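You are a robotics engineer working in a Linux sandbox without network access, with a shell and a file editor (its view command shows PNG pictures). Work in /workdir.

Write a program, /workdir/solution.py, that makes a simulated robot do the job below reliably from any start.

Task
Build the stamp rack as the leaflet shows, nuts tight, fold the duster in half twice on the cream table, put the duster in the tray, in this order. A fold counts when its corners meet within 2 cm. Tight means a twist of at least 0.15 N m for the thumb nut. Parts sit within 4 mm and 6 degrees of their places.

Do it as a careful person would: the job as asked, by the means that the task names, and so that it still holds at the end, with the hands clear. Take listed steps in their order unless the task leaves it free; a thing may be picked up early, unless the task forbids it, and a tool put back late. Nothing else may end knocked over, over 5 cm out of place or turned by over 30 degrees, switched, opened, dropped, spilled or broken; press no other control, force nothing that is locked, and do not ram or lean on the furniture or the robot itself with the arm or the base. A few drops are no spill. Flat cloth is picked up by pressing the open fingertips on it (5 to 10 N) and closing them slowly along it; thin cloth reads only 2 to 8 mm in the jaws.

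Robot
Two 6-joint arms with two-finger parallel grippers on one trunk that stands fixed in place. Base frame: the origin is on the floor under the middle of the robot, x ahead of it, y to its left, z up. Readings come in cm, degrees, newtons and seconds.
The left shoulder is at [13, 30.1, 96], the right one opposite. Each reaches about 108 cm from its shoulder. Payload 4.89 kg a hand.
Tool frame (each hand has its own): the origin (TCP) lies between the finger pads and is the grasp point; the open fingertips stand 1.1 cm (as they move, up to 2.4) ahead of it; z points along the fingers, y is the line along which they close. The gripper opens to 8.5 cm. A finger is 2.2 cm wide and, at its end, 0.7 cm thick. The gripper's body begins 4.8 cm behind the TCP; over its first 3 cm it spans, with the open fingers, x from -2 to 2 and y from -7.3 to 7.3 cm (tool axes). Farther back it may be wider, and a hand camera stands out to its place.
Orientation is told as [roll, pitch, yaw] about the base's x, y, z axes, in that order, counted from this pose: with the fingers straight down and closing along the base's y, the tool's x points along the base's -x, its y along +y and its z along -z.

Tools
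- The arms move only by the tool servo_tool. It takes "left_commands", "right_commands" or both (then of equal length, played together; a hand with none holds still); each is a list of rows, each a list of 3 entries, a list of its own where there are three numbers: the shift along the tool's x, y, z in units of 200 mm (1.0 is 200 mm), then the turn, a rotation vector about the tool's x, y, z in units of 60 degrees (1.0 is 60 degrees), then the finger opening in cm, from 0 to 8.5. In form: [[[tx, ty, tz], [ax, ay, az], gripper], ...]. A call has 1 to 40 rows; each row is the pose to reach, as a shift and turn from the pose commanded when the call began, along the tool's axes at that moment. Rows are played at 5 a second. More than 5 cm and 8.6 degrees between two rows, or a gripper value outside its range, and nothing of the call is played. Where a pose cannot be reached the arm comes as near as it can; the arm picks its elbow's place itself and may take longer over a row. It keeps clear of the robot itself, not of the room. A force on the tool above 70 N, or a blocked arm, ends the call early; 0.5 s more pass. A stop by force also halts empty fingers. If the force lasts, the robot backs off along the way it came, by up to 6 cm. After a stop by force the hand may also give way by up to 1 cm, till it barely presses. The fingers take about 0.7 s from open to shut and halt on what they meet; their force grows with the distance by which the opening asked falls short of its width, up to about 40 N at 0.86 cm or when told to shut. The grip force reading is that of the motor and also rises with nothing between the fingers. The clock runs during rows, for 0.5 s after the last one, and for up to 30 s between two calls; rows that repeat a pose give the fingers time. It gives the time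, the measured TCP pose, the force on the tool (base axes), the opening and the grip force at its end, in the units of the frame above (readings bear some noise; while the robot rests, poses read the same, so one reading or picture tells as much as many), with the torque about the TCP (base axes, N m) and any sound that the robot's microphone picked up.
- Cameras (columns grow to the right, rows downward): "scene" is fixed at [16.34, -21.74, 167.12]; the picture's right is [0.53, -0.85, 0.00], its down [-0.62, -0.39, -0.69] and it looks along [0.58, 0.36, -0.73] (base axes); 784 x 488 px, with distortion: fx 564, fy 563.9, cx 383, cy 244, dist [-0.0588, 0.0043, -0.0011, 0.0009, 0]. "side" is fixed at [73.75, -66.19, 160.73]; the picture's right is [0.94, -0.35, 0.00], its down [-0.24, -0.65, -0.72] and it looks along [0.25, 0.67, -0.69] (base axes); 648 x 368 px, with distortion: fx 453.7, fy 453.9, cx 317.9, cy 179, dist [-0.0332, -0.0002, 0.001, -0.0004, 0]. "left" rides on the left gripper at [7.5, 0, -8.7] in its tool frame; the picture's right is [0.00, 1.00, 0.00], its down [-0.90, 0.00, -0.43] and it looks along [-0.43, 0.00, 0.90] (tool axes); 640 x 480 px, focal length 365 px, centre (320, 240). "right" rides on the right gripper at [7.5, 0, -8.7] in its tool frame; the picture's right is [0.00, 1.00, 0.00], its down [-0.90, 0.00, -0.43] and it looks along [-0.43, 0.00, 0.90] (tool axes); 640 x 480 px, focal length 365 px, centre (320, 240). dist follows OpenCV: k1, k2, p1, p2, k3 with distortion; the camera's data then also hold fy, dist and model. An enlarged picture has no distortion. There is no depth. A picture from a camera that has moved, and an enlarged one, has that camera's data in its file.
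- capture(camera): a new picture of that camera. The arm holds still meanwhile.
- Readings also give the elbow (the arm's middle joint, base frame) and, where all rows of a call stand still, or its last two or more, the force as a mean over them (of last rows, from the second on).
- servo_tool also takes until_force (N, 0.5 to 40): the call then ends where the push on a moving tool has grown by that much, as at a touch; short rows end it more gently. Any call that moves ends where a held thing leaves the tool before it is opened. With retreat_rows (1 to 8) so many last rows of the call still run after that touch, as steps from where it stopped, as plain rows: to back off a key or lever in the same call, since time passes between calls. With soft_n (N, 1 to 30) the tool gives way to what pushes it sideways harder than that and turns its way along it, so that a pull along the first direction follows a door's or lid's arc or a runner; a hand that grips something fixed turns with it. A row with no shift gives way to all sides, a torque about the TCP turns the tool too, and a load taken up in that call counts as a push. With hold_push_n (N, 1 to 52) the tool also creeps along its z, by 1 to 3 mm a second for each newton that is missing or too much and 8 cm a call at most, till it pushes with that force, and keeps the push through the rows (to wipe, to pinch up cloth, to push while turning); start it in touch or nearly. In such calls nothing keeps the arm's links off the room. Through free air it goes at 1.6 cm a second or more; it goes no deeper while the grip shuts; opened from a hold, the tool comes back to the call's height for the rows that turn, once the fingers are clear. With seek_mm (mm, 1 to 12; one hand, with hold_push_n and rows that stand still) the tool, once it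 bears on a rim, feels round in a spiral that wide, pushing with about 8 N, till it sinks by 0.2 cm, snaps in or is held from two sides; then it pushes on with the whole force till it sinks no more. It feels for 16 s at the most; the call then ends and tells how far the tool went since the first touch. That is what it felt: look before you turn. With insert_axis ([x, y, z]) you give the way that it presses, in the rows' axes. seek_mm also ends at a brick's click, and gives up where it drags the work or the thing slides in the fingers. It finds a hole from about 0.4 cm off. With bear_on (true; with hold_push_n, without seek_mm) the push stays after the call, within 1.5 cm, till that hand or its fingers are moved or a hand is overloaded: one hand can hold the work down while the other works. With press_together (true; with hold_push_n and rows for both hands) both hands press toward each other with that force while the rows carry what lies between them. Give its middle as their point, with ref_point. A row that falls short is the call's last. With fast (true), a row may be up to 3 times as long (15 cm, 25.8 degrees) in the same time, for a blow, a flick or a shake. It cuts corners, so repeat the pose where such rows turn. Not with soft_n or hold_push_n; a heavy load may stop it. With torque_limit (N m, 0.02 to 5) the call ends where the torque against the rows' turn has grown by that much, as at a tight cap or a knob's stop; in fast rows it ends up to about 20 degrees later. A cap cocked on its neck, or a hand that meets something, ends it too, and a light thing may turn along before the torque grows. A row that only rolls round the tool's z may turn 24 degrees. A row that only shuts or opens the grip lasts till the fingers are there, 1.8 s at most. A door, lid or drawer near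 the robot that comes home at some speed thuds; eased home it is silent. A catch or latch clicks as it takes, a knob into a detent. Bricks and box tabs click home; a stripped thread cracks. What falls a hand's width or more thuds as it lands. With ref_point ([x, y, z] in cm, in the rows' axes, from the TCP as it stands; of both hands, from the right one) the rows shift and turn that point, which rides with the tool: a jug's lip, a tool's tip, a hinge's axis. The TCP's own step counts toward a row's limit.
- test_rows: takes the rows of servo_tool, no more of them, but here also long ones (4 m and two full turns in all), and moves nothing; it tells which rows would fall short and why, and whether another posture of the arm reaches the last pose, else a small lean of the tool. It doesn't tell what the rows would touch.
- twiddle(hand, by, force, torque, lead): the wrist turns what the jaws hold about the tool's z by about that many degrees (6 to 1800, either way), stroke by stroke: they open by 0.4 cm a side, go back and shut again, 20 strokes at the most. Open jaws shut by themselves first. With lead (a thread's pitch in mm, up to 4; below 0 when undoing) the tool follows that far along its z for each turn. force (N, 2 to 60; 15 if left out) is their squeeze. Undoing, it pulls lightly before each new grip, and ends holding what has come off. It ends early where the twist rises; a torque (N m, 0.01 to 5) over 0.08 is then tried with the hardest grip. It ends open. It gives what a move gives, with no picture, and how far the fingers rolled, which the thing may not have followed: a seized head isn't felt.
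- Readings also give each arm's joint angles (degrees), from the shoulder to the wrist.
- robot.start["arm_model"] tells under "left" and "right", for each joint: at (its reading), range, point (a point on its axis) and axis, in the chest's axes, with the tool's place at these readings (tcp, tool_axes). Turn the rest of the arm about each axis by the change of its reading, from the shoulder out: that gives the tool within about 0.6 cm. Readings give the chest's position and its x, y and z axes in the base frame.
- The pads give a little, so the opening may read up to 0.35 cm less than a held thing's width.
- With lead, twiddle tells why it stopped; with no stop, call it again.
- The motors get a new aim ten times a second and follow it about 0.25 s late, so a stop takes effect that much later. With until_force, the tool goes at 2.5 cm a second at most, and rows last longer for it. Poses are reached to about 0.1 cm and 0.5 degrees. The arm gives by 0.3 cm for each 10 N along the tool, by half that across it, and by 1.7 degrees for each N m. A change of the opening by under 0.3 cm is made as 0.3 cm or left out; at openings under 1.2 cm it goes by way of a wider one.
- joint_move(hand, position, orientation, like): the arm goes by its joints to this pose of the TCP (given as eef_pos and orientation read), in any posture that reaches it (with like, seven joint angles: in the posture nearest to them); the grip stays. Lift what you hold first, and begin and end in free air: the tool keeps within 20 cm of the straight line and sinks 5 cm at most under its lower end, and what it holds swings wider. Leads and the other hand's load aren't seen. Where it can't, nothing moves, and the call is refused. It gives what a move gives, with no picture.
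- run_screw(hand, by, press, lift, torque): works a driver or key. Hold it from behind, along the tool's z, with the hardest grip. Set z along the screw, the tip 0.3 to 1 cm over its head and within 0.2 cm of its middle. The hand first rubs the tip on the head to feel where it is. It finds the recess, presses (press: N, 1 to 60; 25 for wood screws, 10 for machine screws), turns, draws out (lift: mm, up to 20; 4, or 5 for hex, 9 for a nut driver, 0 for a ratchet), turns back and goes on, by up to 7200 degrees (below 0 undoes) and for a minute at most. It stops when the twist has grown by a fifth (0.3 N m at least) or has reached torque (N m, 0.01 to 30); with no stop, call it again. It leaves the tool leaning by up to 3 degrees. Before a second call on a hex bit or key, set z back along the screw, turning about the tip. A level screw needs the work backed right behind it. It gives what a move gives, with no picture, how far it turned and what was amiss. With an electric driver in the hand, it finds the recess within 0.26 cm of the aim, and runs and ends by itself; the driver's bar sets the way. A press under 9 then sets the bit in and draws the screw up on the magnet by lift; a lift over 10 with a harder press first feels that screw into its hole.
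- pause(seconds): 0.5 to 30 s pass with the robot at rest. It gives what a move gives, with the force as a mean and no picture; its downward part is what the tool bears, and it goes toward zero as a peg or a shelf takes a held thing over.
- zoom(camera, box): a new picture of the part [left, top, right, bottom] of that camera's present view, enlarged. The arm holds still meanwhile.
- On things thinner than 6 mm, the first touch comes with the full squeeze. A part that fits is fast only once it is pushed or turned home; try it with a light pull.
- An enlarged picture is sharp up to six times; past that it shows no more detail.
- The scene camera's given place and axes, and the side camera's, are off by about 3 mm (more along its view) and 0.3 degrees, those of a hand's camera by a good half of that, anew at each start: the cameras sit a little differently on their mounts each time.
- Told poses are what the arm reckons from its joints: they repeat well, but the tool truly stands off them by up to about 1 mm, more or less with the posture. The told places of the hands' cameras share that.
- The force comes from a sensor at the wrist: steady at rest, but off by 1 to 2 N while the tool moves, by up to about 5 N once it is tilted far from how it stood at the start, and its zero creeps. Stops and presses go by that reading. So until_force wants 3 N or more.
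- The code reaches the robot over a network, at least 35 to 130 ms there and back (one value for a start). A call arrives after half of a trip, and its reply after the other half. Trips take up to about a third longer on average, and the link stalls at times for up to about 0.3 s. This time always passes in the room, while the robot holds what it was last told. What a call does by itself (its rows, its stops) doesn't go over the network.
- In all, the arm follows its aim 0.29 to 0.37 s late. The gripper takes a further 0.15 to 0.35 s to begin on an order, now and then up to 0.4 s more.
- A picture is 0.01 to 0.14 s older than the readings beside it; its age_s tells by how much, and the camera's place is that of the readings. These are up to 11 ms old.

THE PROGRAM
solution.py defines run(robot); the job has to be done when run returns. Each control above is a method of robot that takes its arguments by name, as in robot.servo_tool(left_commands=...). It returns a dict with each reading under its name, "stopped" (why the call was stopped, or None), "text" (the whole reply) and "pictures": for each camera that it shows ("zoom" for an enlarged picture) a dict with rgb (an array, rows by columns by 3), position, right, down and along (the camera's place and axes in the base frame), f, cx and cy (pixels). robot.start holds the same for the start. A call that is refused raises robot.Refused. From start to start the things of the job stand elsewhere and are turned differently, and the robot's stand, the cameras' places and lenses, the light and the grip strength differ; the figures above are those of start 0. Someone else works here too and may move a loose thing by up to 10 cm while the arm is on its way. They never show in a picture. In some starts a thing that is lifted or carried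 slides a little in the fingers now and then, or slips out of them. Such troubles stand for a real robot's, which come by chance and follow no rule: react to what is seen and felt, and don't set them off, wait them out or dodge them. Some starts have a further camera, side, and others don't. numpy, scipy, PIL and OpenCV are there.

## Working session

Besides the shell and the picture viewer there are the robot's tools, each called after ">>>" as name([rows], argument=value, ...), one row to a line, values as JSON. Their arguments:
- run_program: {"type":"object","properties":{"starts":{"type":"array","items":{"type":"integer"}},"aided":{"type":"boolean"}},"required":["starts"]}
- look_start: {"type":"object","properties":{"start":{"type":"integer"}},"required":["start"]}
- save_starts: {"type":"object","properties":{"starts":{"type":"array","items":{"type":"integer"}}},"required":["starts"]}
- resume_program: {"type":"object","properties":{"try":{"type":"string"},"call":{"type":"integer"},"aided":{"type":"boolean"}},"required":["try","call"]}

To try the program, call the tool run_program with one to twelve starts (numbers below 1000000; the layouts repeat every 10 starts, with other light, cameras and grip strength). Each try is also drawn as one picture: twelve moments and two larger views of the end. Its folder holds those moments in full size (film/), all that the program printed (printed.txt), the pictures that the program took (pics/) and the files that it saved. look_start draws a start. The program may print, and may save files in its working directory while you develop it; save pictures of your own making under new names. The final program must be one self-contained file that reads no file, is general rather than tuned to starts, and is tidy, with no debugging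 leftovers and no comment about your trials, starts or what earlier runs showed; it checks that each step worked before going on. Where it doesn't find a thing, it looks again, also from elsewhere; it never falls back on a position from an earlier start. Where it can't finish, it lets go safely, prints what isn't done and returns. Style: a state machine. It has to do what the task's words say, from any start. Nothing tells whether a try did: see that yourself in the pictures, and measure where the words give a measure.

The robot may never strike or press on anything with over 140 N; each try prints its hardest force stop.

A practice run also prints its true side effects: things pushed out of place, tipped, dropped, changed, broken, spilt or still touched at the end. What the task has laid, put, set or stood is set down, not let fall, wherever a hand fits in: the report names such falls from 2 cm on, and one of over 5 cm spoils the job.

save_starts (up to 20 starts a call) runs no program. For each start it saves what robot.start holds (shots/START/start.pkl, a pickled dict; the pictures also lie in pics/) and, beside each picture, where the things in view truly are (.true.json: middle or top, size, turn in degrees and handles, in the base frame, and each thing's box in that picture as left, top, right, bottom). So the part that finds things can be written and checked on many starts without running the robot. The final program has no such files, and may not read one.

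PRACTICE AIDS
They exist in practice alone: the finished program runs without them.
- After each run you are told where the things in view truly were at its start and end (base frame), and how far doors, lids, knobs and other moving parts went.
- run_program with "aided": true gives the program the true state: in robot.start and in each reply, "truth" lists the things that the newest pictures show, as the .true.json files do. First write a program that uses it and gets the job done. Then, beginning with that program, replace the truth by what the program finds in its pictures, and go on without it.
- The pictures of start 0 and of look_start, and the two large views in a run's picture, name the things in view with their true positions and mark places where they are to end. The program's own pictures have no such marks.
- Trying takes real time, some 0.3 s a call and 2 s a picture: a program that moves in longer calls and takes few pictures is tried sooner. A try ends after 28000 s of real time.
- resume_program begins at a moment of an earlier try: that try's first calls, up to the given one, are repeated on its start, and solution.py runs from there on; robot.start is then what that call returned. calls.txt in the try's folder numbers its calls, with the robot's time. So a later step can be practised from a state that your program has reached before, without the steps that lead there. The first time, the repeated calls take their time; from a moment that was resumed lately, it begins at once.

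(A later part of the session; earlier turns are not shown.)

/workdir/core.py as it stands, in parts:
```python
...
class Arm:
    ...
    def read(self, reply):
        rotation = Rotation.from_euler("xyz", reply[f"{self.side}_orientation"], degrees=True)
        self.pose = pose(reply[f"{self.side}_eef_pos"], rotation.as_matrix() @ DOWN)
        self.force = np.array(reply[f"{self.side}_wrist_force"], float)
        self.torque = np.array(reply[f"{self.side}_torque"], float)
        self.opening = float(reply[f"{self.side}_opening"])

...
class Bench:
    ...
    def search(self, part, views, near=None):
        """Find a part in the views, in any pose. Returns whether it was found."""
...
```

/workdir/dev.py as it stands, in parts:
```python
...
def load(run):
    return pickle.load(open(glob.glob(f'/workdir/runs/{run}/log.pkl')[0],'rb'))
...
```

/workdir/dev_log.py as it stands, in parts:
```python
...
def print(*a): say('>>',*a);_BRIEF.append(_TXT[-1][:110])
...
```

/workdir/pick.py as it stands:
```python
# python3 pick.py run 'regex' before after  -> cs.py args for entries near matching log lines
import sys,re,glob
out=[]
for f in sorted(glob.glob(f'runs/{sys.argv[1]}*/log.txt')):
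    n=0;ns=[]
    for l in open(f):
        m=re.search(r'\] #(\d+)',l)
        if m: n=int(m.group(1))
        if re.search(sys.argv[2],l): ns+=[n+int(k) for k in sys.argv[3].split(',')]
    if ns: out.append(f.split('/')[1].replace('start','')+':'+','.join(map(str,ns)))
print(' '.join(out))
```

```bash
cd /workdir && export PYTHONPATH=$PYTHONPATH:/workdir; for s in 0 1 2 3 4 5 6 7 8 9; do echo "--- 10$s"; grep -m1 ' front' runs/038_start10$s/log.txt; grep -m1 -B3 '== fold_once' runs/038_start10$s/log.txt | grep '#' | cut -c1-170;  grep -m1 -A22 '== fold_once' runs/038_start10$s/log.txt | grep -E 'touch|pinched|taut|last|#' | sed -n '3,7p' | cut -c1-190; done; python3 cs.py -4 $(python3 pick.py 038_start '>> strip' 0)
```

```text
--- 100
[18 24s] front 58.61
[93 191s] #16 area 613 35.5x19.0 ([[58.5, 41.9, 74.4], [61.5, 6.3, 74.3], [85.2, 9.8, 75.2], [82.6, 43.4, 74.9]], 0.98)
[95 193s] #17 area 836 35.6x24.6 ([[58.5, 41.9, 74.4], [61.5, 6.3, 74.3], [85.2, 9.8, 75.2], [82.6, 43.4, 74.9]], 0.98)
[100 201s] touch left [ 0.2 -0.1  4.8] [0.04 0.02 0.  ] [ 0.03  0.06 -0.02] [ 0.02 -0.2   0.  ] right [ 0.  -0.1  3.9] [-0.08  0.11  0.01] [ 0.03 -0.02  0.01] [ 0.01 -0.1   0.  ]
[101 208s] pinched left 0.2 [-1.  -2.6  9.7] [70.64 40.95 76.89] 0 right 0.24 [-1.4  0.2  9.1] [73.39  9.54 76.6 ] 0
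[104 214s] taut 32.77 2.95 32.28
[105 215s] last 7.95 1.20
[111 229s] #20 area 380 36.4x11.9 ([[57.3, 45.0, 74.5], [55.8, 9.6, 72.9], [57.6, 9.0, 72.6], [57.6, 44.0, 71.2]], 0.45)
--- 101
[23 39s] front 63.52
[169 347s] #30 area 786 35.6x24.1 ([[86.1, 2.7, 75.6], [89.2, 36.4, 74.4], [64.9, 38.4, 74.1], [62.1, 2.7, 74.0]], 0.99)
[171 349s] #31 area 848 35.7x25.0 ([[86.1, 2.7, 75.6], [89.2, 36.4, 74.4], [64.9, 38.4, 74.1], [62.1, 2.7, 74.0]], 0.99)
[176 357s] touch left [-0.3 -0.6  3.7] [ 0.09  0.14 -0.01] [ 0.04  0.02 -0.03] [ 0.07 -0.31  0.  ] right [-0.9 -0.8  4.1] [ 0.1  -0.14  0.01] [-0.01 -0.   -0.03] [ 0.2  -0.02  0.  ]
[177 367s] pinched left 0.71 [-1.6 -0.5  8.3] [77.14 35.54 76.59] 0 right 0.24 [-0.7 -0.9  7.9] [74.7   4.03 76.59] 0
[180 374s] taut 32.76 1.65 32.49
[181 375s] last 7.95 1.20
[187 389s] #34 area 356 36.2x11.2 ([[63.3, 3.4, 71.3], [62.1, 38.2, 73.2], [61.2, 38.1, 72.7], [61.6, 2.8, 71.3]], 0.44)
--- 102
[13 10s] front 58.61
[74 157s] #13 area 715 35.2x21.8 ([[63.2, 41.5, 74.1], [60.9, 6.1, 74.1], [85.7, 5.3, 74.1], [87.3, 40.3, 74.3]], 1.0)
[76 159s] #14 area 845 35.5x24.9 ([[63.2, 41.5, 74.1], [60.9, 6.1, 74.1], [85.7, 5.3, 74.1], [87.3, 40.3, 74.3]], 1.0)
[81 168s] touch left [-0.3 -0.2  0.1] [ 0.03 -0.06 -0.01] [0.01 0.11 0.02] [ 0. -0.  0.] right [0.  0.3 1.9] [-0.09  0.03 -0.01] [0.05 0.01 0.07] [-0.09  0.11  0.  ]
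[82 175s] pinched left 0.29 [-1.3 -0.5  8.1] [75.46 39.15 76.55] 0 right 0.24 [ 1.4 -0.2  8.9] [73.39  7.67 76.69] 0
[85 182s] taut 32.59 2.50 32.17
[86 183s] last 7.95 1.20
[92 197s] #17 area 408 36.0x12.1 ([[57.3, 40.4, 74.1], [55.9, 5.0, 73.3], [56.6, 4.5, 73.2], [56.5, 40.1, 73.4]], 0.49)
--- 103
[28 51s] front 63.53
[89 184s] #13 area 833 35.7x24.5 ([[88.1, -0.1, 74.1], [91.1, 34.6, 74.7], [67.2, 36.9, 74.1], [63.4, 1.5, 74.2]], 0.98)
[91 186s] #14 area 835 35.7x24.6 ([[88.1, -0.1, 74.1], [91.1, 34.6, 74.7], [67.2, 36.9, 74.1], [63.4, 1.5, 74.2]], 0.98)
[96 194s] touch left [-0.1 -0.3  4.1] [ 0.03  0.05 -0.01] [ 0.06  0.   -0.03] [-0.02 -0.2   0.  ] right [-0.5  0.4  3.9] [-0.1   0.06  0.01] [-0.04  0.01 -0.03] [ 0.21  0.08 -0.  ]
[97 205s] pinched left 0.24 [0.5 0.3 9.2] [79.38 33.68 76.58] 0 right 0.24 [0.7 0.9 9.3] [75.9   2.61 76.57] 0
[100 212s] taut 32.68 2.75 32.22
[101 212s] last 7.95 1.20
[107 226s] #17 area 359 35.9x11.4 ([[62.4, -0.3, 71.1], [61.6, 35.0, 73.0], [61.2, 35.1, 73.2], [61.1, -0.3, 71.7]], 0.44)
--- 104
[23 37s] front 63.60
[124 250s] #21 area 731 37.0x23.2 ([[85.5, -0.8, 74.6], [85.7, 34.3, 75.6], [68.9, 38.1, 74.4], [61.6, 3.2, 72.8]], 0.88)
[126 251s] #22 area 764 35.8x24.7 ([[85.5, -0.8, 74.6], [85.7, 34.3, 75.6], [68.9, 38.1, 74.4], [61.6, 3.2, 72.8]], 0.88)
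[131 260s] touch left [0.1 0.2 1.3] [-0.03  0.04  0.  ] [ 0.03  0.01 -0.02] [ 0.2  -0.04  0.  ] right [-0.2  0.1  0.3] [ 0.   -0.03  0.01] [-0.01  0.   -0.09] [-0.12 -0.08  0.  ]
[132 268s] pinched left 0.24 [-1.2  0.4  8.1] [80.2  33.08 76.57] 0 right 0.24 [-0.7  0.7 10.1] [74.7   2.16 76.48] 0
[135 274s] taut 32.86 2.30 32.48
[136 275s] last 7.95 1.20
[142 290s] #25 area 396 36.5x11.7 ([[62.8, -1.4, 74.0], [62.2, 34.2, 73.4], [61.8, 35.2, 73.5], [61.8, -0.3, 71.0]], 0.49)
--- 105
[23 39s] front 58.55
[104 210s] #18 area 692 35.7x20.9 ([[59.7, -4.8, 74.1], [57.6, 30.0, 73.9], [82.0, 32.0, 74.1], [84.2, -3.2, 74.1]], 1.0)
[106 212s] #19 area 847 35.6x24.5 ([[59.7, -4.8, 74.1], [57.6, 30.0, 73.9], [82.0, 32.0, 74.1], [84.2, -3.2, 74.1]], 1.0)
[111 221s] touch left [-0.1  1.2  1.3] [-0.16 -0.02 -0.01] [-0.01 -0.01 -0.04] [-0.2  -0.01  0.  ] right [0.9 0.1 0.9] [-0.01  0.11  0.01] [ 0.01  0.01 -0.04] [-0.01  0.2   0.  ]
[112 236s] pinched left 0.28 [-1.6 -0.4  7.2] [69.99 29.13 76.55] 0 right 0.24 [-0.5 -0.6  9.7] [71.9  -2.83 76.51] 0
[115 242s] taut 32.60 2.55 32.17
[116 243s] last 7.95 1.20
[122 258s] #22 area 354 36.1x11.1 ([[56.3, -1.4, 71.6], [56.8, 33.1, 72.9], [57.1, 33.6, 72.9], [56.8, -1.5, 71.4]], 0.43)
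--- 106
[18 26s] front 58.58
[79 154s] #13 area 678 35.4x20.8 ([[62.5, 39.8, 74.6], [59.2, 4.5, 74.3], [83.4, 3.5, 75.3], [85.1, 38.0, 75.9]], 0.98)
[81 156s] #14 area 834 35.5x24.5 ([[62.5, 39.8, 74.6], [59.2, 4.5, 74.3], [83.4, 3.5, 75.3], [85.1, 38.0, 75.9]], 0.98)
[86 164s] touch left [0.5 0.4 1.2] [-0.08  0.11  0.02] [ 0.    0.03 -0.  ] [-0.12 -0.19  0.  ] right [-0.1  0.   0.7] [ 0.01 -0.02  0.  ] [ 0.09 -0.04 -0.01] [-0.1   0.01  0.  ]
[87 171s] pinched left 0.24 [-2.3  0.1 10.2] [74.46 36.71 76.6 ] 0 right 0.24 [0.5 0.6 8.3] [71.59  5.64 76.53] 0
[90 178s] taut 32.60 2.05 32.26
[91 179s] last 7.95 1.20
[97 193s] #17 area 401 35.7x12.1 ([[56.1, 38.5, 73.9], [56.1, 3.3, 73.4], [57.5, 3.2, 73.3], [57.6, 38.5, 72.5]], 0.48)
--- 107
[18 25s] front 58.51
[80 166s] #13 area 567 35.1x18.1 ([[61.4, 45.3, 74.6], [56.5, 10.4, 75.2], [80.9, 7.7, 74.1], [83.3, 42.7, 76.1]], 0.97)
[82 168s] #14 area 834 35.5x24.7 ([[61.4, 45.3, 74.6], [56.5, 10.4, 75.2], [80.9, 7.7, 74.1], [83.3, 42.7, 76.1]], 0.97)
[87 177s] touch left [0.  0.  3.8] [ 0.03 -0.01  0.01] [ 0.04 -0.03 -0.15] [ 0.18 -0.13  0.  ] right [-0.2  0.1  2.4] [-0.05 -0.03  0.01] [ 0.01 -0.01 -0.07] [-0.2   0.03  0.  ]
[88 187s] pinched left 0.25 [-2.   0.   8.1] [73.09 41.55 76.46] 0 right 0.25 [-1.   1.6  8.5] [68.34 11.6  76.78] 0
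[91 194s] taut 32.20 0.85 32.06
[92 195s] last 7.95 1.20
[98 210s] #17 area 378 35.5x11.3 ([[56.4, 41.7, 74.2], [57.3, 6.9, 75.2], [57.2, 6.7, 74.1], [58.3, 42.4, 72.5]], 0.45)
--- 108
[18 25s] front 58.44
[79 150s] #13 area 650 34.9x20.6 ([[85.1, 14.4, 74.1], [87.9, 49.1, 74.4], [64.2, 51.4, 74.1], [60.3, 16.0, 74.1]], 0.98)
[81 152s] #14 area 829 35.4x24.6 ([[85.1, 14.4, 74.1], [87.9, 49.1, 74.4], [64.2, 51.4, 74.1], [60.3, 16.0, 74.1]], 0.98)
[86 160s] touch left [ 0.1 -0.4  1.8] [0.02 0.03 0.01] [-0.08 -0.03 -0.06] [ 0.01  0.1  -0.  ] right [ 0.1 -0.3  0.4] [0.02 0.   0.02] [ 0.02 -0.01 -0.  ] [-0.1   0.01  0.  ]
[87 171s] pinched left 0.28 [ 0.6  0.4 10.1] [76.13 48.13 76.5 ] 1 right 0.28 [-0.1 -0.9  7.1] [72.74 17.12 76.57] 0
[90 178s] taut 32.74 2.50 32.32
[91 179s] last 7.95 1.20
[97 193s] #17 area 393 35.7x11.9 ([[56.5, 13.5, 72.9], [56.5, 48.8, 73.2], [56.1, 49.0, 73.2], [56.1, 13.4, 73.0]], 0.47)
--- 109
[23 39s] front 58.45
[220 468s] #43 area 679 35.4x23.1 ([[65.0, 42.5, 74.1], [57.8, 7.7, 74.9], [82.1, 4.3, 74.1], [87.6, 38.4, 75.2]], 0.97)
[222 470s] #44 area 837 36.1x24.8 ([[65.0, 42.5, 74.1], [57.8, 7.7, 74.9], [82.1, 4.3, 74.1], [87.6, 38.4, 75.2]], 0.97)
[227 479s] touch left [-0.7 -0.1  0.3] [ 0.03 -0.14 -0.02] [ 0.04 -0.1  -0.06] [ 0.1  -0.02  0.  ] right [-0.6 -0.4  1.5] [ 0.03 -0.06 -0.01] [ 0.    0.04 -0.04] [ 0.16  0.27 -0.  ]
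[228 488s] pinched left 0.68 [-1.9 -0.9  9.4] [76.7  38.31 76.64] 0 right 0.23 [0.9 0.5 7.3] [69.92  7.94 76.56] 0
[231 495s] taut 32.05 2.25 31.67
[232 496s] last 7.95 1.20
[238 510s] #47 area 391 36.3x12.1 ([[57.9, 40.1, 73.9], [56.2, 5.0, 74.4], [56.8, 5.0, 72.9], [59.2, 40.2, 74.1]], 0.46)
```

View /workdir/tmp/a.png

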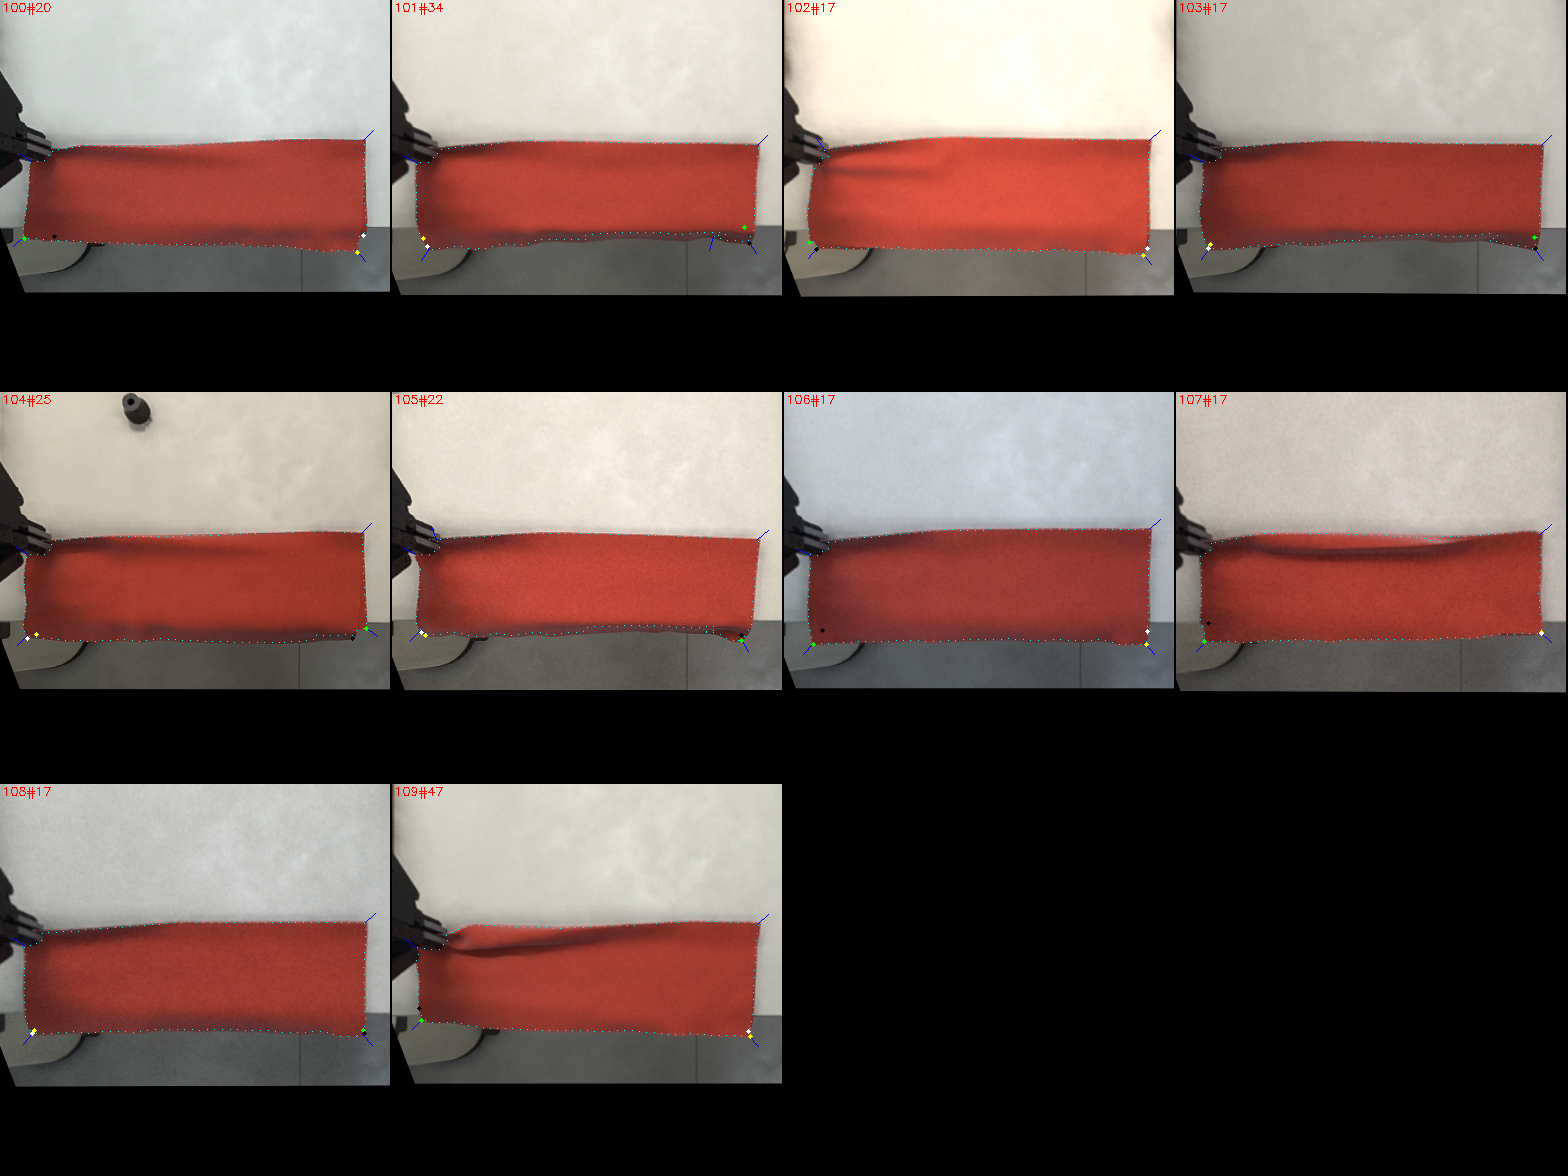

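```bash
cd /workdir && export PYTHONPATH=$PYTHONPATH:/workdir; cat dev.py | head -30; cut -c1-200 runs/037*/log.txt | head -40; cut -c1-200 runs/036*/log.txt | head -14; cat > tmp/m.py <<'EOF'
import pickle,re,numpy as np
np.set_printoptions(precision=1,suppress=True,linewidth=200)
for s in range(100,110):
    T=open(f'runs/038_start{s}/log.txt').read();L=pickle.load(open(f'runs/038_start{s}/log.pkl','rb'))
    n=int(re.findall(r'#(\d+)',T[:T.index('>> strip')])[-1]);f=float(re.search(r'front (\S+)',T)[1]);o=L[n]['outline']
    ys=np.linspace(o[:,1].max()-5,o[:,1].min()+1.5,5)
    print(s,np.array([o[abs(o[:,1]-y)<.5,0].max()-f for y in ys]),np.array([o[abs(o[:,1]-y)<.5,0].min()-f for y in ys]))
EOF
python3 tmp/m.py; grep -A14 'fold_once: ' runs/038_start108/log.txt | cut -c1-160;  grep -A14 'fold_once: ' runs/038_start107/log.txt | cut -c1-160
```

```text
import sys;sys.path.insert(0,'/workdir')
from core import *
import pickle,time,glob
from vis import hs,vs
np.set_printoptions(suppress=True,precision=2,linewidth=170)
def draw(view,items,others=(),sc=1,crop=None,flip=True,gain=1):
    im=np.clip(view.rgb[...,::-1]*float(gain),0,255).astype(np.uint8);x0=y0=0
    if crop is not None:
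        P,size,out=crop;c=view.project(P);h=size*view.scale(np.array(P))/2;sc=out/(2*h);x0,y0=c-h
    else: out=None
    M=np.array([[sc,0,-x0*sc],[0,sc,-y0*sc]],float);im=cv2.warpAffine(im,M,(out,out) if out else (int(640*sc),int(480*sc)),flags=cv2.INTER_CUBIC)
    for shape,fr in items:
        e=visible_edges(shape,fr,view,[o for o in others if o.pose is not fr],True)
        for p,o in zip(e.pixels,e.outline): cv2.circle(im,tuple(((p-(x0,y0))*sc).round().astype(int).tolist()),0 if sc<=1 else 1,(0,255,0) if o else(0,255,255),-1)
    return np.ascontiguousarray(im[::-1,::-1]) if flip else im
CAMAX=np.array([[0,1,0],[-0.903,0,-0.43],[-0.43,0,0.903]]);CAMAX=unit(CAMAX)
def tool_of(c):
    R=np.array([c['right'],c['down'],c['along']]).T@CAMAX;u,_,vt=np.linalg.svd(R);R=u@vt
    return pose(c['position']-R@CAMERA,R)
def W(c,sh=np.zeros(3),op=8.53,white=None): return View(c,tool_of(c),op,sh,white)
def unpack(d):
    v=View.__new__(View);v.__dict__.update({k:x for k,x in d.items() if k!='jpg'});v.rgb=cv2.imdecode(np.frombuffer(d['jpg'],np.uint8),1);v.maps={};return v
def load(run):
    return pickle.load(open(glob.glob(f'/workdir/runs/{run}/log.pkl')[0],'rb'))
def bench_at(e):
    b=Bench();b.heaps=e['heaps']
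    for p,f,k in zip(b.parts,e['poses'],e['fitted']): p.pose=None if f is None else f.copy();p.fitted=k
    return b,[unpack(v) for v in e['views']],(None if e['part'] is None else b.parts[e['part']])
ST0=pickle.load(open('/workdir/shots/0/start.pkl','rb'));LEFT=Arm('left',ST0);RIGHT=Arm('right',ST0)
def sheet(items,cols=4,sc=.6,out='/workdir/tmp/a.png'):
[7 143s] #0 area 840 35.6x24.6 ([[63.3, 37.8, 74.2], [63.2, 2.6, 74.3], [87.5, 3.9, 74.3], [87.7, 38.2, 74.1]], 1.0)
[9 149s] #1 area 377 24.7x24.7 ([[63.3, 37.8, 74.2], [63.2, 2.6, 74.3], [87.5, 3.9, 74.3], [87.7, 38.2, 74.1]], 1.0)
[9 149s] mark [-0.21  0.2   0.  ]
[10 149s] #2 area 363 24.6x24.3 ([[63.3, 37.8, 74.2], [63.2, 2.6, 74.3], [87.5, 3.9, 74.3], [87.7, 38.2, 74.1]], 1.0)
[10 149s] mark [-0.26  0.15  0.  ]
[11 151s] carry 
[13 160s] pinched left 0.26 [ 0.1 -2.2  9.8] [75.59 36.   76.55] 0 right 0.26 [-1.8 -1.4  8.8] [75.46  4.79 76.62] 0
[14 162s] carry left 0.26 [-0.3 -0.1 -0.8] right 0.26 [-0.5 -0.1 -0.1] 
[15 164s] carry left 0.26 [ 0.2 -0.3 -0.4] right 0.26 [-0.2 -0.3 -0.3] 
[16 168s] taut 32.98 2.25 32.61
[17 169s] carry left 0.26 [ 0.  -0.2 -0.8] right 0.26 [-0.5 -0.6 -0.2] 
[18 172s] carry left 0.26 [ 0.4 -0.3 -0.2] right 0.26 [-0.4  0.3  0.3] 
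[19 175s] carry left 0.26 [-0.2 -0.8  0.7] right 0.26 [-1.  -0.1  0.9] 
[21 179s] carry left 0.26 [-0.2 -0.7  0.5] 
[21 179s] >> yaw -89.91
[23 183s] #3 area 411 35.9x12.2 ([[57.2, 38.2, 74.2], [56.3, 2.8, 73.2], [57.4, 3.1, 73.2], [57.3, 38.3, 74.0]], 0.48)
[23 183s] >> strip 411 35.9x12.2 [ 0.2  1.1 35.1 35.2 35.4 35.5]
[23 183s] >> [[57.2, 38.2, 74.2], [56.3, 2.8, 73.2], [57.4, 3.1, 73.2], [57.3, 38.3, 74.0]]
[23 183s] >> [57.46 38.26 74.2 ] [56.54  3.1  74.2 ]
[25 190s] carry left 0.26 [ 0.2 -0.3  0.2] 
[26 190s] #4 - ([[57.2, 38.2, 74.2], [56.3, 2.8, 73.2], [57.4, 3.1, 73.2], [57.3, 38.3, 74.0]], 0.48)
[27 193s] >> flat 0.26 [ 1.6 -2.1  3.3]
[28 193s] #5 - ([[56.4, 38.0, 76.0], [56.3, 2.8, 73.1], [57.5, 3.1, 73.1], [56.4, 38.1, 75.9]], 0.48)
[30 201s] carry left 0.19 [-3.6  0.3 -0.4] right 0.26 [ 5.1 -0.8 -1. ] 
[31 201s] #6 - ([[56.5, 3.9, 77.2], [56.0, 2.1, 72.9], [57.1, 2.4, 72.9], [56.7, 3.2, 77.2]], 0.24)
[32 201s] #7 - ([[56.5, 3.9, 77.2], [56.0, 2.1, 72.9], [57.1, 2.4, 72.9], [56.7, 3.2, 77.2]], 0.24)
[34 205s] carry 
[36 209s] carry 
[38 213s] #8 area 214 18.1x12.7 ([[56.6, 2.4, 74.0], [56.0, 2.0, 73.1], [57.1, 2.3, 73.0], [56.4, 2.3, 74.1]], 0.25)
[38 213s] >> fold2 214 18.1x12.7 [0.2 1.1 1.1 1.1 1.2 1.3]
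[38 213s] >> [[56.6, 2.4, 74.0], [56.0, 2.0, 73.1], [57.1, 2.3, 73.0], [56.4, 2.3, 74.1]]
[41 223s] carry 
[42 223s] #9 - ([[56.6, 2.4, 74.5], [56.3, 2.0, 73.2], [57.2, 2.3, 73.0], [56.4, 2.3, 74.6]], 0.25)
[43 226s] !! stopped in row 10 (right hand): the held thing left the tool; the commanded pose is now the measured one
[43 226s] >> flat 0.45 [ 2.  -1.6  7.9]
[44 226s] #10 - ([[56.0, 2.8, 76.7], [55.2, 2.7, 77.0], [56.0, 2.5, 76.4], [55.7, 2.8, 77.0]], 0.25)
[45 233s] carry right 0.38 [-0.2 -0.2 -0.1] 
[46 233s] #11 - ([[79.5, -4.4, 102.0], [79.1, -4.8, 102.7], [79.5, -4.7, 101.7], [79.4, -4.3, 102.3]], 0.11)
[47 238s] carry right 0.38 [-0.5 -0.7  0.3] 
[48 238s] #12 - ([[76.0, -25.1, 79.3], [75.4, -25.6, 79.7], [76.0, -25.3, 79.0], [75.7, -25.1, 79.6]], 0.24)
[1 143s] #0 area 840 35.6x24.6 ([[63.3, 37.8, 74.2], [63.2, 2.6, 74.3], [87.5, 3.9, 74.3], [87.7, 38.2, 74.1]], 1.0)
[3 148s] #1 area 354 24.6x23.4 ([[63.3, 37.8, 74.2], [63.2, 2.6, 74.3], [87.5, 3.9, 74.3], [87.7, 38.2, 74.1]], 1.0)
[3 148s] mark [-0.45 -0.15  0.  ]
[4 148s] #2 area 353 24.9x23.3 ([[63.3, 37.8, 74.2], [63.2, 2.6, 74.3], [87.5, 3.9, 74.3], [87.7, 38.2, 74.1]], 1.0)
[4 148s] mark [-0.72  0.2   0.  ]
[5 150s] carry 
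[7 164s] pinched left 0.26 [ 0.4 -1.8  9.5] [76.08 35.77 76.56] 1 right 0.26 [-1.8 -0.8  9.1] [76.06  4.58 76.65] 0
[8 166s] carry left 0.26 [ 0.6 -0.1 -1. ] right 0.26 [-0.6 -0.1 -0.3] 
[9 168s] carry left 0.26 [ 0.4 -0.3 -0.7] right 0.26 [-0.1 -0.4 -0.7] 
[10 171s] taut 32.12 2.10 31.77
[11 172s] carry left 0.26 [-0.2  0.4 -1. ] right 0.26 [ 0.  -0.3 -0.3] 
[12 175s] carry left 0.26 [ 0.4 -0.3 -0.2] right 0.26 [-0.5  0.1  0. ] 
[13 178s] carry left 0.26 [ 0.1 -0.3 -0.1] right 0.26 [-0.4  0.1  0.2] 
[15 183s] carry left 0.26 [ 0.2 -0.4 -0.1] 
100 [8.4 8.5 8.8 9.2 9.2] [-1.6 -1.9 -2.  -2.1 -2.6]
101 [8.3 8.8 8.7 8.6 8.5] [-2.4 -2.  -0.9 -1.  -1.8]
102 [8.9 9.7 9.8 9.6 9.5] [-2.  -2.  -2.  -2.1 -2.5]
103 [8.3 8.9 8.8 8.7 8.6] [-2.2 -1.9 -1.1 -1.  -2.4]
104 [8.8 9.  9.2 9.4 9.4] [-2.1 -2.1 -2.1 -2.2 -1.5]
105 [8.6 9.1 9.1 8.8 8.5] [-1.7 -1.4 -0.8 -0.9 -2.2]
106 [8.6 9.4 9.6 9.6 9.6] [-2.2 -2.1 -1.9 -2.  -2.4]
107 [8.9 9.1 8.9 8.8 9.4] [-2.2 -2.1 -1.9 -1.8 -1.3]
108 [8.4 9.  9.3 9.3 9.3] [-2.2 -2.2 -1.9 -2.1 -2.6]
109 [9.5 9.4 9.5 9.9 9.9] [-1.  -1.5 -1.7 -2.  -2.2]
[97 193s] >> fold_once: the folded duster is out of shape (35.7 by 11.9 cm)
[97 193s] == set_duster_down
[99 199s] carry left 0.28 [-0.8  0.2  0.7] 
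[101 204s] carry 
[101 204s] == inspect_duster
[103 207s] #18 - ([[58.2, 34.4, 0.1], [55.3, 40.6, 1.1], [55.2, 39.9, 0.1], [56.3, 20.8, 0.1]], 0.24)
[105 210s] #19 - ([[58.2, 34.4, 0.1], [55.3, 40.6, 1.1], [55.2, 39.9, 0.1], [56.3, 20.8, 0.1]], 0.24)
[107 212s] #20 - ([[58.2, 34.4, 0.1], [55.3, 40.6, 1.1], [55.2, 39.9, 0.1], [56.3, 20.8, 0.1]], 0.24)
[109 215s] #21 - ([[58.2, 34.4, 0.1], [55.3, 40.6, 1.1], [55.2, 39.9, 0.1], [56.3, 20.8, 0.1]], 0.24)
[109 215s] >> inspect_duster: the duster is not in sight
[109 215s] == set_duster_down
[110 218s] == inspect_duster
[112 221s] #22 - ([[58.2, 34.4, 0.1], [55.3, 40.6, 1.1], [55.2, 39.9, 0.1], [56.3, 20.8, 0.1]], 0.24)
[114 223s] #23 - ([[58.2, 34.4, 0.1], [55.3, 40.6, 1.1], [55.2, 39.9, 0.1], [56.3, 20.8, 0.1]], 0.24)
[116 225s] #24 - ([[58.2, 34.4, 0.1], [55.3, 40.6, 1.1], [55.2, 39.9, 0.1], [56.3, 20.8, 0.1]], 0.24)
[98 210s] >> fold_once: the folded duster is out of shape (35.5 by 11.3 cm)
[98 210s] == set_duster_down
[100 216s] carry left 0.25 [-0.4  0.   0. ] 
[102 220s] carry 
[102 220s] == inspect_duster
[104 224s] #18 area 140 24.7x13.2 ([[71.9, 31.9, 74.7], [55.9, 8.8, 75.1], [55.9, 8.7, 73.7], [73.5, 32.3, 74.1]], 0.36)
[106 227s] #19 area 295 29.1x16.6 ([[71.9, 31.9, 74.7], [55.9, 8.8, 75.1], [55.9, 8.7, 73.7], [73.5, 32.3, 74.1]], 0.36)
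[106 227s] >> view 0 295 29.1x16.6 [ 1.4  1.8 28.1 28.2 29.4 29.4]
[106 227s] == lift_duster
[108 231s] #20 area 156 22.5x11.0 ([[71.9, 31.9, 74.7], [55.9, 8.8, 75.1], [55.9, 8.7, 73.7], [73.5, 32.3, 74.1]], 0.36)
[109 232s] carry 
[110 234s] touch left [-0.5  0.1  2.6] [0.01 0.03 0.05] [ 0.02 -0.01 -0.13] [ 0.93  0.59 -0.  ]
[111 238s] pinched left 0.28 [ 0.4 -1.9  9.7] [64.95  8.56 76.51] 1
[112 240s] carry left 0.28 [ 0.5 -0.5 -0.6] 
[113 242s] carry left 0.28 [ 0.1 -0.8 -0.6] 
```

```bash
cd /workdir && export PYTHONPATH=$PYTHONPATH:/workdir; grep -A50 '== fold_twice' runs/038_start102/log.txt | cut -c1-170; grep -A14 '== fold_twice' runs/038_start106/log.txt | cut -c1-170; python3 cs.py -4 038_102:18,19,20,21,22,23,24,25,26,27,28 038_106:18,19,20,21
```

```text
[92 197s] == fold_twice
[94 204s] carry left 0.24 [-0.2  0.1  0.4] 
[95 204s] #18 - ([[57.3, 40.4, 74.2], [55.9, 5.0, 73.3], [56.6, 4.5, 73.2], [56.5, 40.2, 73.4]], 0.49)
[96 207s] clamped 0 0.29 [1.6 1.  4.6]
[97 207s] #19 - ([[56.5, 40.3, 75.9], [55.9, 5.1, 73.0], [56.6, 4.6, 73.0], [55.9, 39.6, 76.2]], 0.46)
[99 216s] carry left 0.24 [-5.1  0.  -0.6] right 0.24 [-1.3  1.1  1. ] 
[100 216s] #20 - ([[56.8, 5.5, 77.1], [56.3, 5.0, 71.2], [57.2, 4.5, 71.2], [56.3, 5.8, 77.6]], 0.24)
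[102 220s] carry left 0.24 [-1.3 -0.4 -0.6] 
[104 224s] carry 
[106 228s] #21 area 204 17.9x12.3 ([[57.2, 4.3, 74.1], [56.4, 4.7, 71.6], [57.2, 4.4, 71.2], [56.5, 4.6, 74.1]], 0.25)
[106 228s] >> packet 204 17.9x12.3 [0.8 0.9 2.5 2.7 2.9 3. ]
[106 228s] == stow
[108 232s] tray [ 77.95 -13.98  76.  ] 39.00 0.99
[108 232s] #22 - ([[57.2, 4.3, 74.1], [56.4, 4.7, 71.6], [57.2, 4.4, 71.2], [56.5, 4.6, 74.1]], 0.25)
[110 238s] carry 
[111 238s] #23 - ([[57.2, 4.3, 74.2], [57.7, 4.6, 71.6], [58.3, 4.4, 71.3], [56.5, 4.6, 74.2]], 0.25)
[112 242s] clamped 0 0.72 [-3.1  1.3  8.6]
[113 242s] #24 - ([[55.6, 4.6, 76.5], [57.7, 4.6, 74.5], [58.2, 4.5, 74.2], [54.8, 5.2, 77.1]], 0.24)
[114 245s] carry right 0.67 [-2.4  0.4 -0.1] 
[115 248s] carry right 0.64 [-1.6 -0.9  0.4] 
[116 248s] tray [ 78.05 -13.35  76.  ] 36.00 0.32
[116 248s] #25 - ([[79.0, -3.8, 102.3], [79.8, -3.3, 99.5], [80.1, -3.2, 99.0], [78.4, -3.6, 103.1]], 0.11)
[117 254s] carry right 0.64 [-2.6 -0.5  0.7] 
[118 254s] #26 - ([[79.2, -22.9, 79.5], [80.7, -22.0, 77.1], [81.1, -21.8, 76.7], [78.4, -22.8, 80.2]], 0.24)
[120 258s] carry 
[122 261s] tray [ 78.23 -14.01  76.  ] 39.00 0.55
[122 261s] #27 - ([[75.6, -28.1, 77.6], [74.1, -28.4, 76.7], [77.0, -26.5, 74.5], [75.1, -27.8, 77.9]], 0.26)
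[122 261s] #28 area 213 18.3x13.1 ([[75.6, -28.1, 77.6], [74.1, -28.4, 76.7], [77.0, -26.5, 74.5], [75.1, -27.8, 77.9]], 0.26)
[122 261s] >> tray 213 18.3x13.1 [0.7 1.7 1.8 3.8 4.1 4.1]
[122 261s] == stand_clear
[123 264s] >> The job is done.
[123 264s] >> END real 699 pics 39
[97 193s] == fold_twice
[99 199s] carry left 0.24 [0.  0.7 0.3] 
[100 199s] #18 - ([[56.1, 38.5, 73.9], [56.1, 3.3, 73.3], [57.5, 3.2, 73.3], [57.6, 38.6, 72.5]], 0.48)
[101 202s] clamped 0 0.40 [ 7.6 -0.5  1.9]
[102 202s] #19 - ([[55.9, 38.5, 76.2], [56.2, 4.0, 70.8], [58.0, 4.0, 71.3], [56.6, 37.7, 75.6]], 0.44)
[104 211s] carry left 0.24 [-4.6  2.5  0.4] right 0.28 [ 8.  -1.6  0.9] 
[105 211s] #20 - ([[56.5, 4.7, 77.6], [56.0, 4.1, 67.4], [57.8, 3.7, 68.6], [57.2, 4.5, 77.3]], 0.23)
[107 215s] carry left 0.24 [-0.2  1.2 -0.4] 
[109 218s] carry 
[111 223s] #21 area 201 19.4x12.0 ([[57.3, 2.9, 73.8], [56.4, 3.9, 67.3], [58.2, 3.7, 68.3], [56.5, 3.0, 73.8]], 0.24)
[111 223s] >> packet 201 19.4x12.0 [0.8 2.1 5.6 5.8 6.6 6.6]
[111 223s] >> fold_twice: the folded duster is out of shape (19.4 by 12.0 cm)
[111 223s] == set_duster_down
[112 226s] == inspect_duster
[114 229s] #22 area 38 15.9x2.7 ([[57.3, 2.9, 73.8], [56.4, 3.9, 67.3], [58.2, 3.7, 68.3], [56.5, 3.0, 73.8]], 0.24)
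```

View /workdir/tmp/a.png

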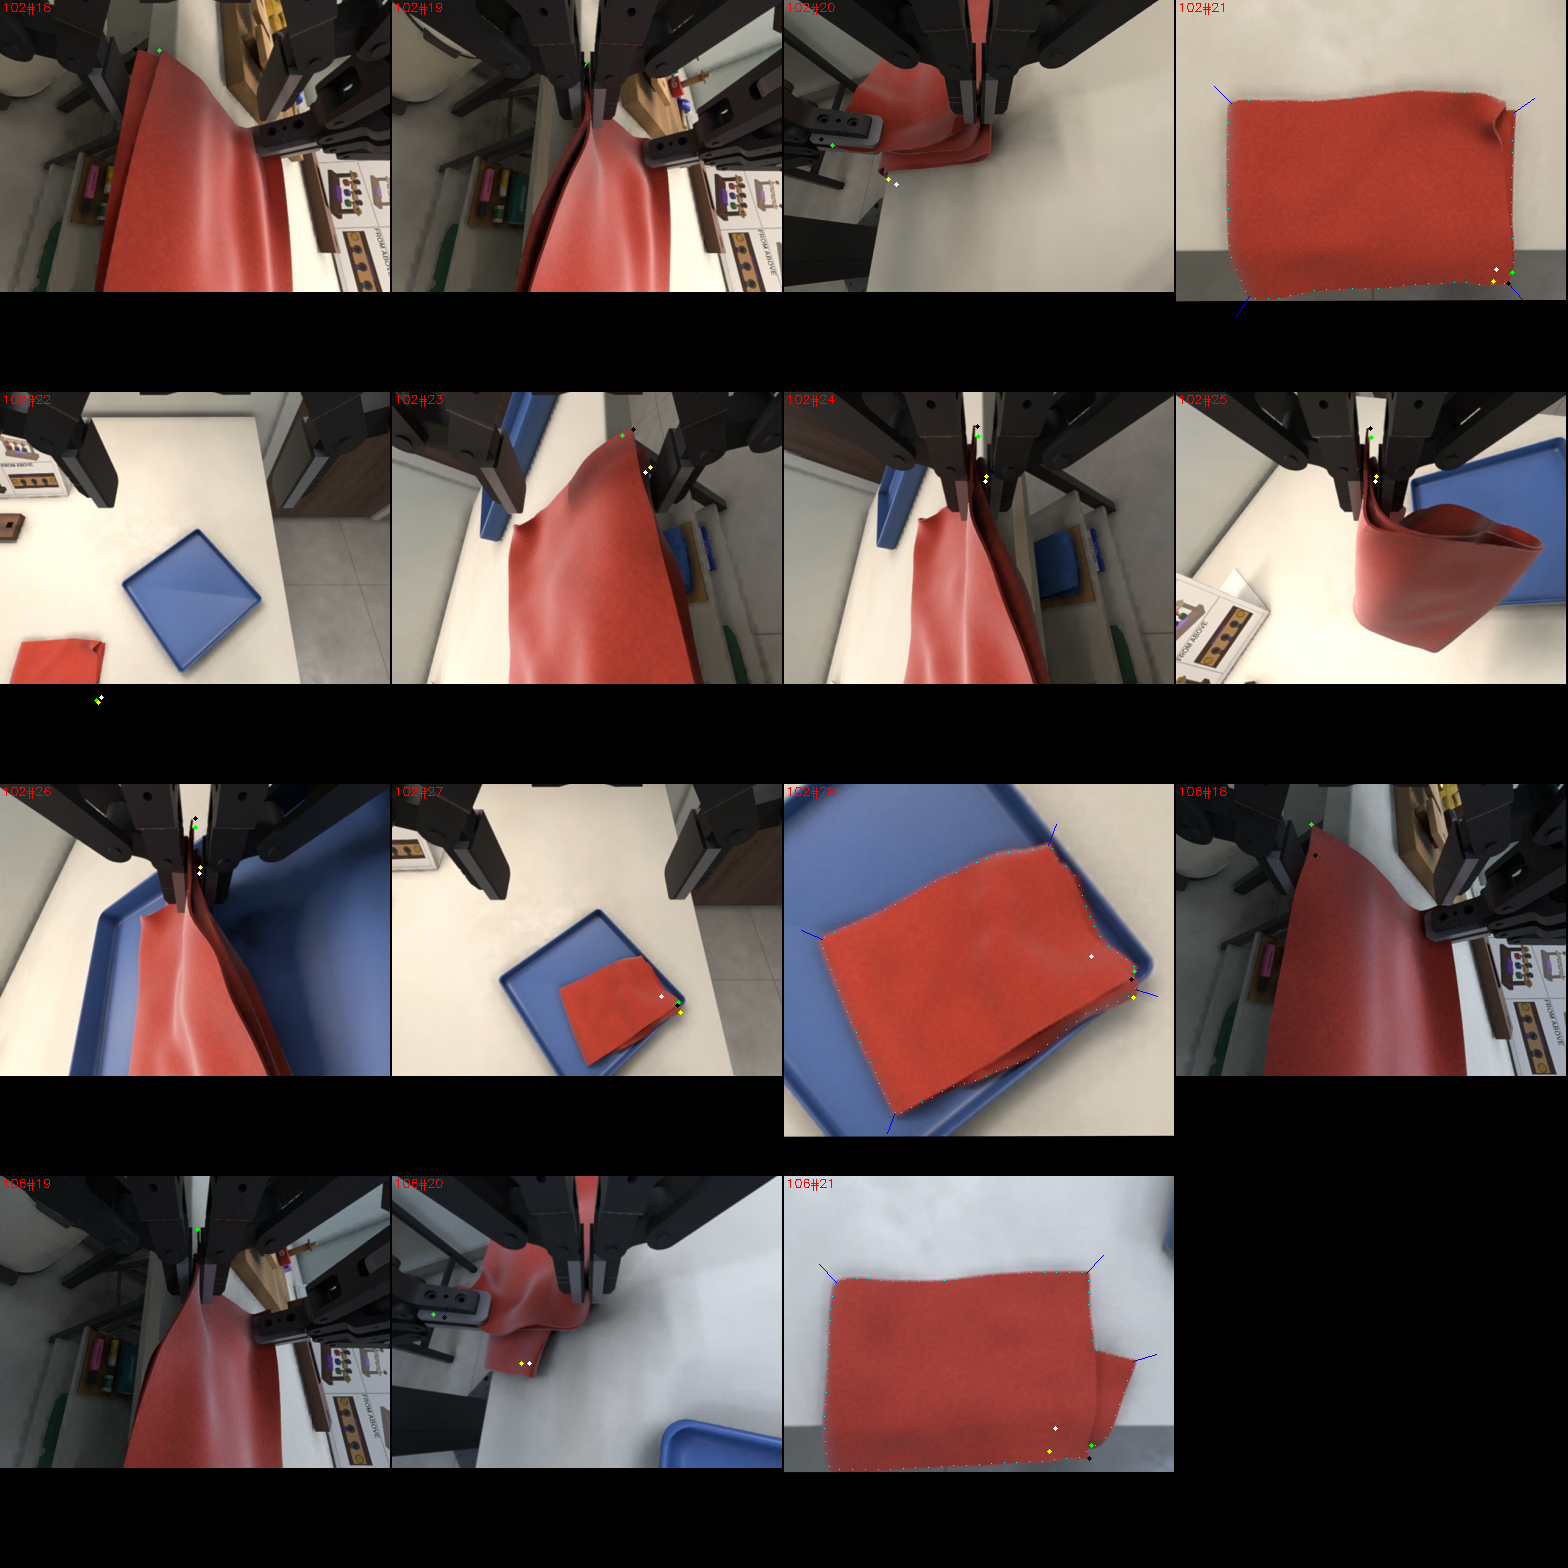

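```bash
cd /workdir && export PYTHONPATH=$PYTHONPATH:/workdir; cat cs.py | head -40; python3 cs.py -4 $(python3 pick.py 038_start '== fold_once' 0) 038_105:14 $(python3 pick.py 038_start 'two free' 0)
```

```text
# python3 cs.py [-cols] 013_50:1,2 013_51:all  -> top-down sheet of logged cloth entries
import sys;sys.path.insert(0,'/workdir')
from dev import *
a=sys.argv[1:];cols=6
if a[0].startswith('-'): cols=int(a[0][1:]);a=a[1:]
S=min(1560//cols,520);ims=[]
def tile(e,name,raw=False):
    t=e['truth']
    if e['label']=='snap':
        im=cv2.imdecode(np.frombuffer(e['jpg'],np.uint8),1);c=e['cam'];m=min(im.shape[:2]);off=(im.shape[1]-m)//2;k=S/m;im=cv2.resize(im[:m,off:off+m],(S,S),interpolation=cv2.INTER_AREA)
        for j,q in enumerate(t['own_corners'] if t else []):
            P=np.array([c['right'],c['down'],c['along']])@(np.array(q)-c['position']);cv2.circle(im,tuple(((P[:2]/P[2]*c['f']+(c['cx']-off,c['cy']))*k).astype(int).tolist()),2,[(0,255,0),(0,255,255),(255,255,255),(0,0,0)][j],-1)
    elif e['label']=='scene':
        im=cv2.imdecode(np.frombuffer(e['jpg'],np.uint8),1);c=e['cam']
        P=np.array([c['right'],c['down'],c['along']])@((np.array(t['centre']) if t else np.array([75,20,80]))-c['position']);u=P[:2]/P[2]*c['f']+(c['cx'],c['cy']);k=S/(52*c['f']/P[2])
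        im=cv2.warpAffine(im,np.array([[k,0,S/2-k*u[0]],[0,k,S/2-k*u[1]]]),(S,S),flags=cv2.INTER_CUBIC)
    else:
        v=unpack(e['views'][0]);o=e['outline']
        if o is None or raw or v.eye[2]<100:
            k=S/640;im=cv2.copyMakeBorder(cv2.resize(v.rgb[::-1,::-1,::-1],None,fx=k,fy=k,interpolation=cv2.INTER_AREA),0,S,0,0,0)[:S,:S].copy();px=lambda q:tuple((((639,479)-v.project(q))*k).astype(int).tolist())
        else:
            c=(o.min(0)+o.max(0))/2;w=max(np.ptp(o,axis=0).max()+5,24);k=S/w
            g=np.stack(np.meshgrid(*[w/2-np.arange(S)/k]*2,indexing='ij'),-1);P=np.concatenate([g+c[:2],np.full((S,S,1),c[2])],-1)
            im=np.ascontiguousarray(pick_pixels(v.rgb,v.project(P))[...,::-1])
            def px(q): q=v.onto(v.project(q),c[2]);return int((w/2-q[1]+c[1])*k),int((w/2-q[0]+c[0])*k)
        for p,i,an,sh in e['tips']:
            if an<125: cv2.line(im,px(p),px(p-1.5*i),(255,0,0),1)
        if o is not None:
            for q in o[::4]: cv2.circle(im,px(q),0,(255,255,0),-1)
        for j,q in enumerate(t['own_corners'] if t else []): cv2.circle(im,px(q),2,[(0,255,0),(0,255,255),(255,255,255),(0,0,0)][j],-1)
    cv2.putText(im,name,(2,11),0,.4,(0,0,255));return im
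for x in a:
    r,ns=x.split(':');L=load(r.replace('_','_start'))
    if ns=='all': ns=[i for i,e in enumerate(L) if e['label'] in('scene','snap') or e['label']=='cloth' and e['outline'] is not None and e['views'][0]['eye'][2]>100]
    elif ns=='every': ns=range(len(L))
    elif ns=='top': ns=[i for i,e in enumerate(L) if e['label']=='cloth' and e['outline'] is not None and e['views'][0]['eye'][2]>100]
    else: ns=list(map(int,ns.split(',')))
    ims+=[tile(L[n],f"{r.split('_')[1]}#{n}") for n in ns]
cv2.imwrite('/workdir/tmp/a.png',vs([hs(ims[i:i+cols]) for i in range(0,len(ims),cols)]))
```

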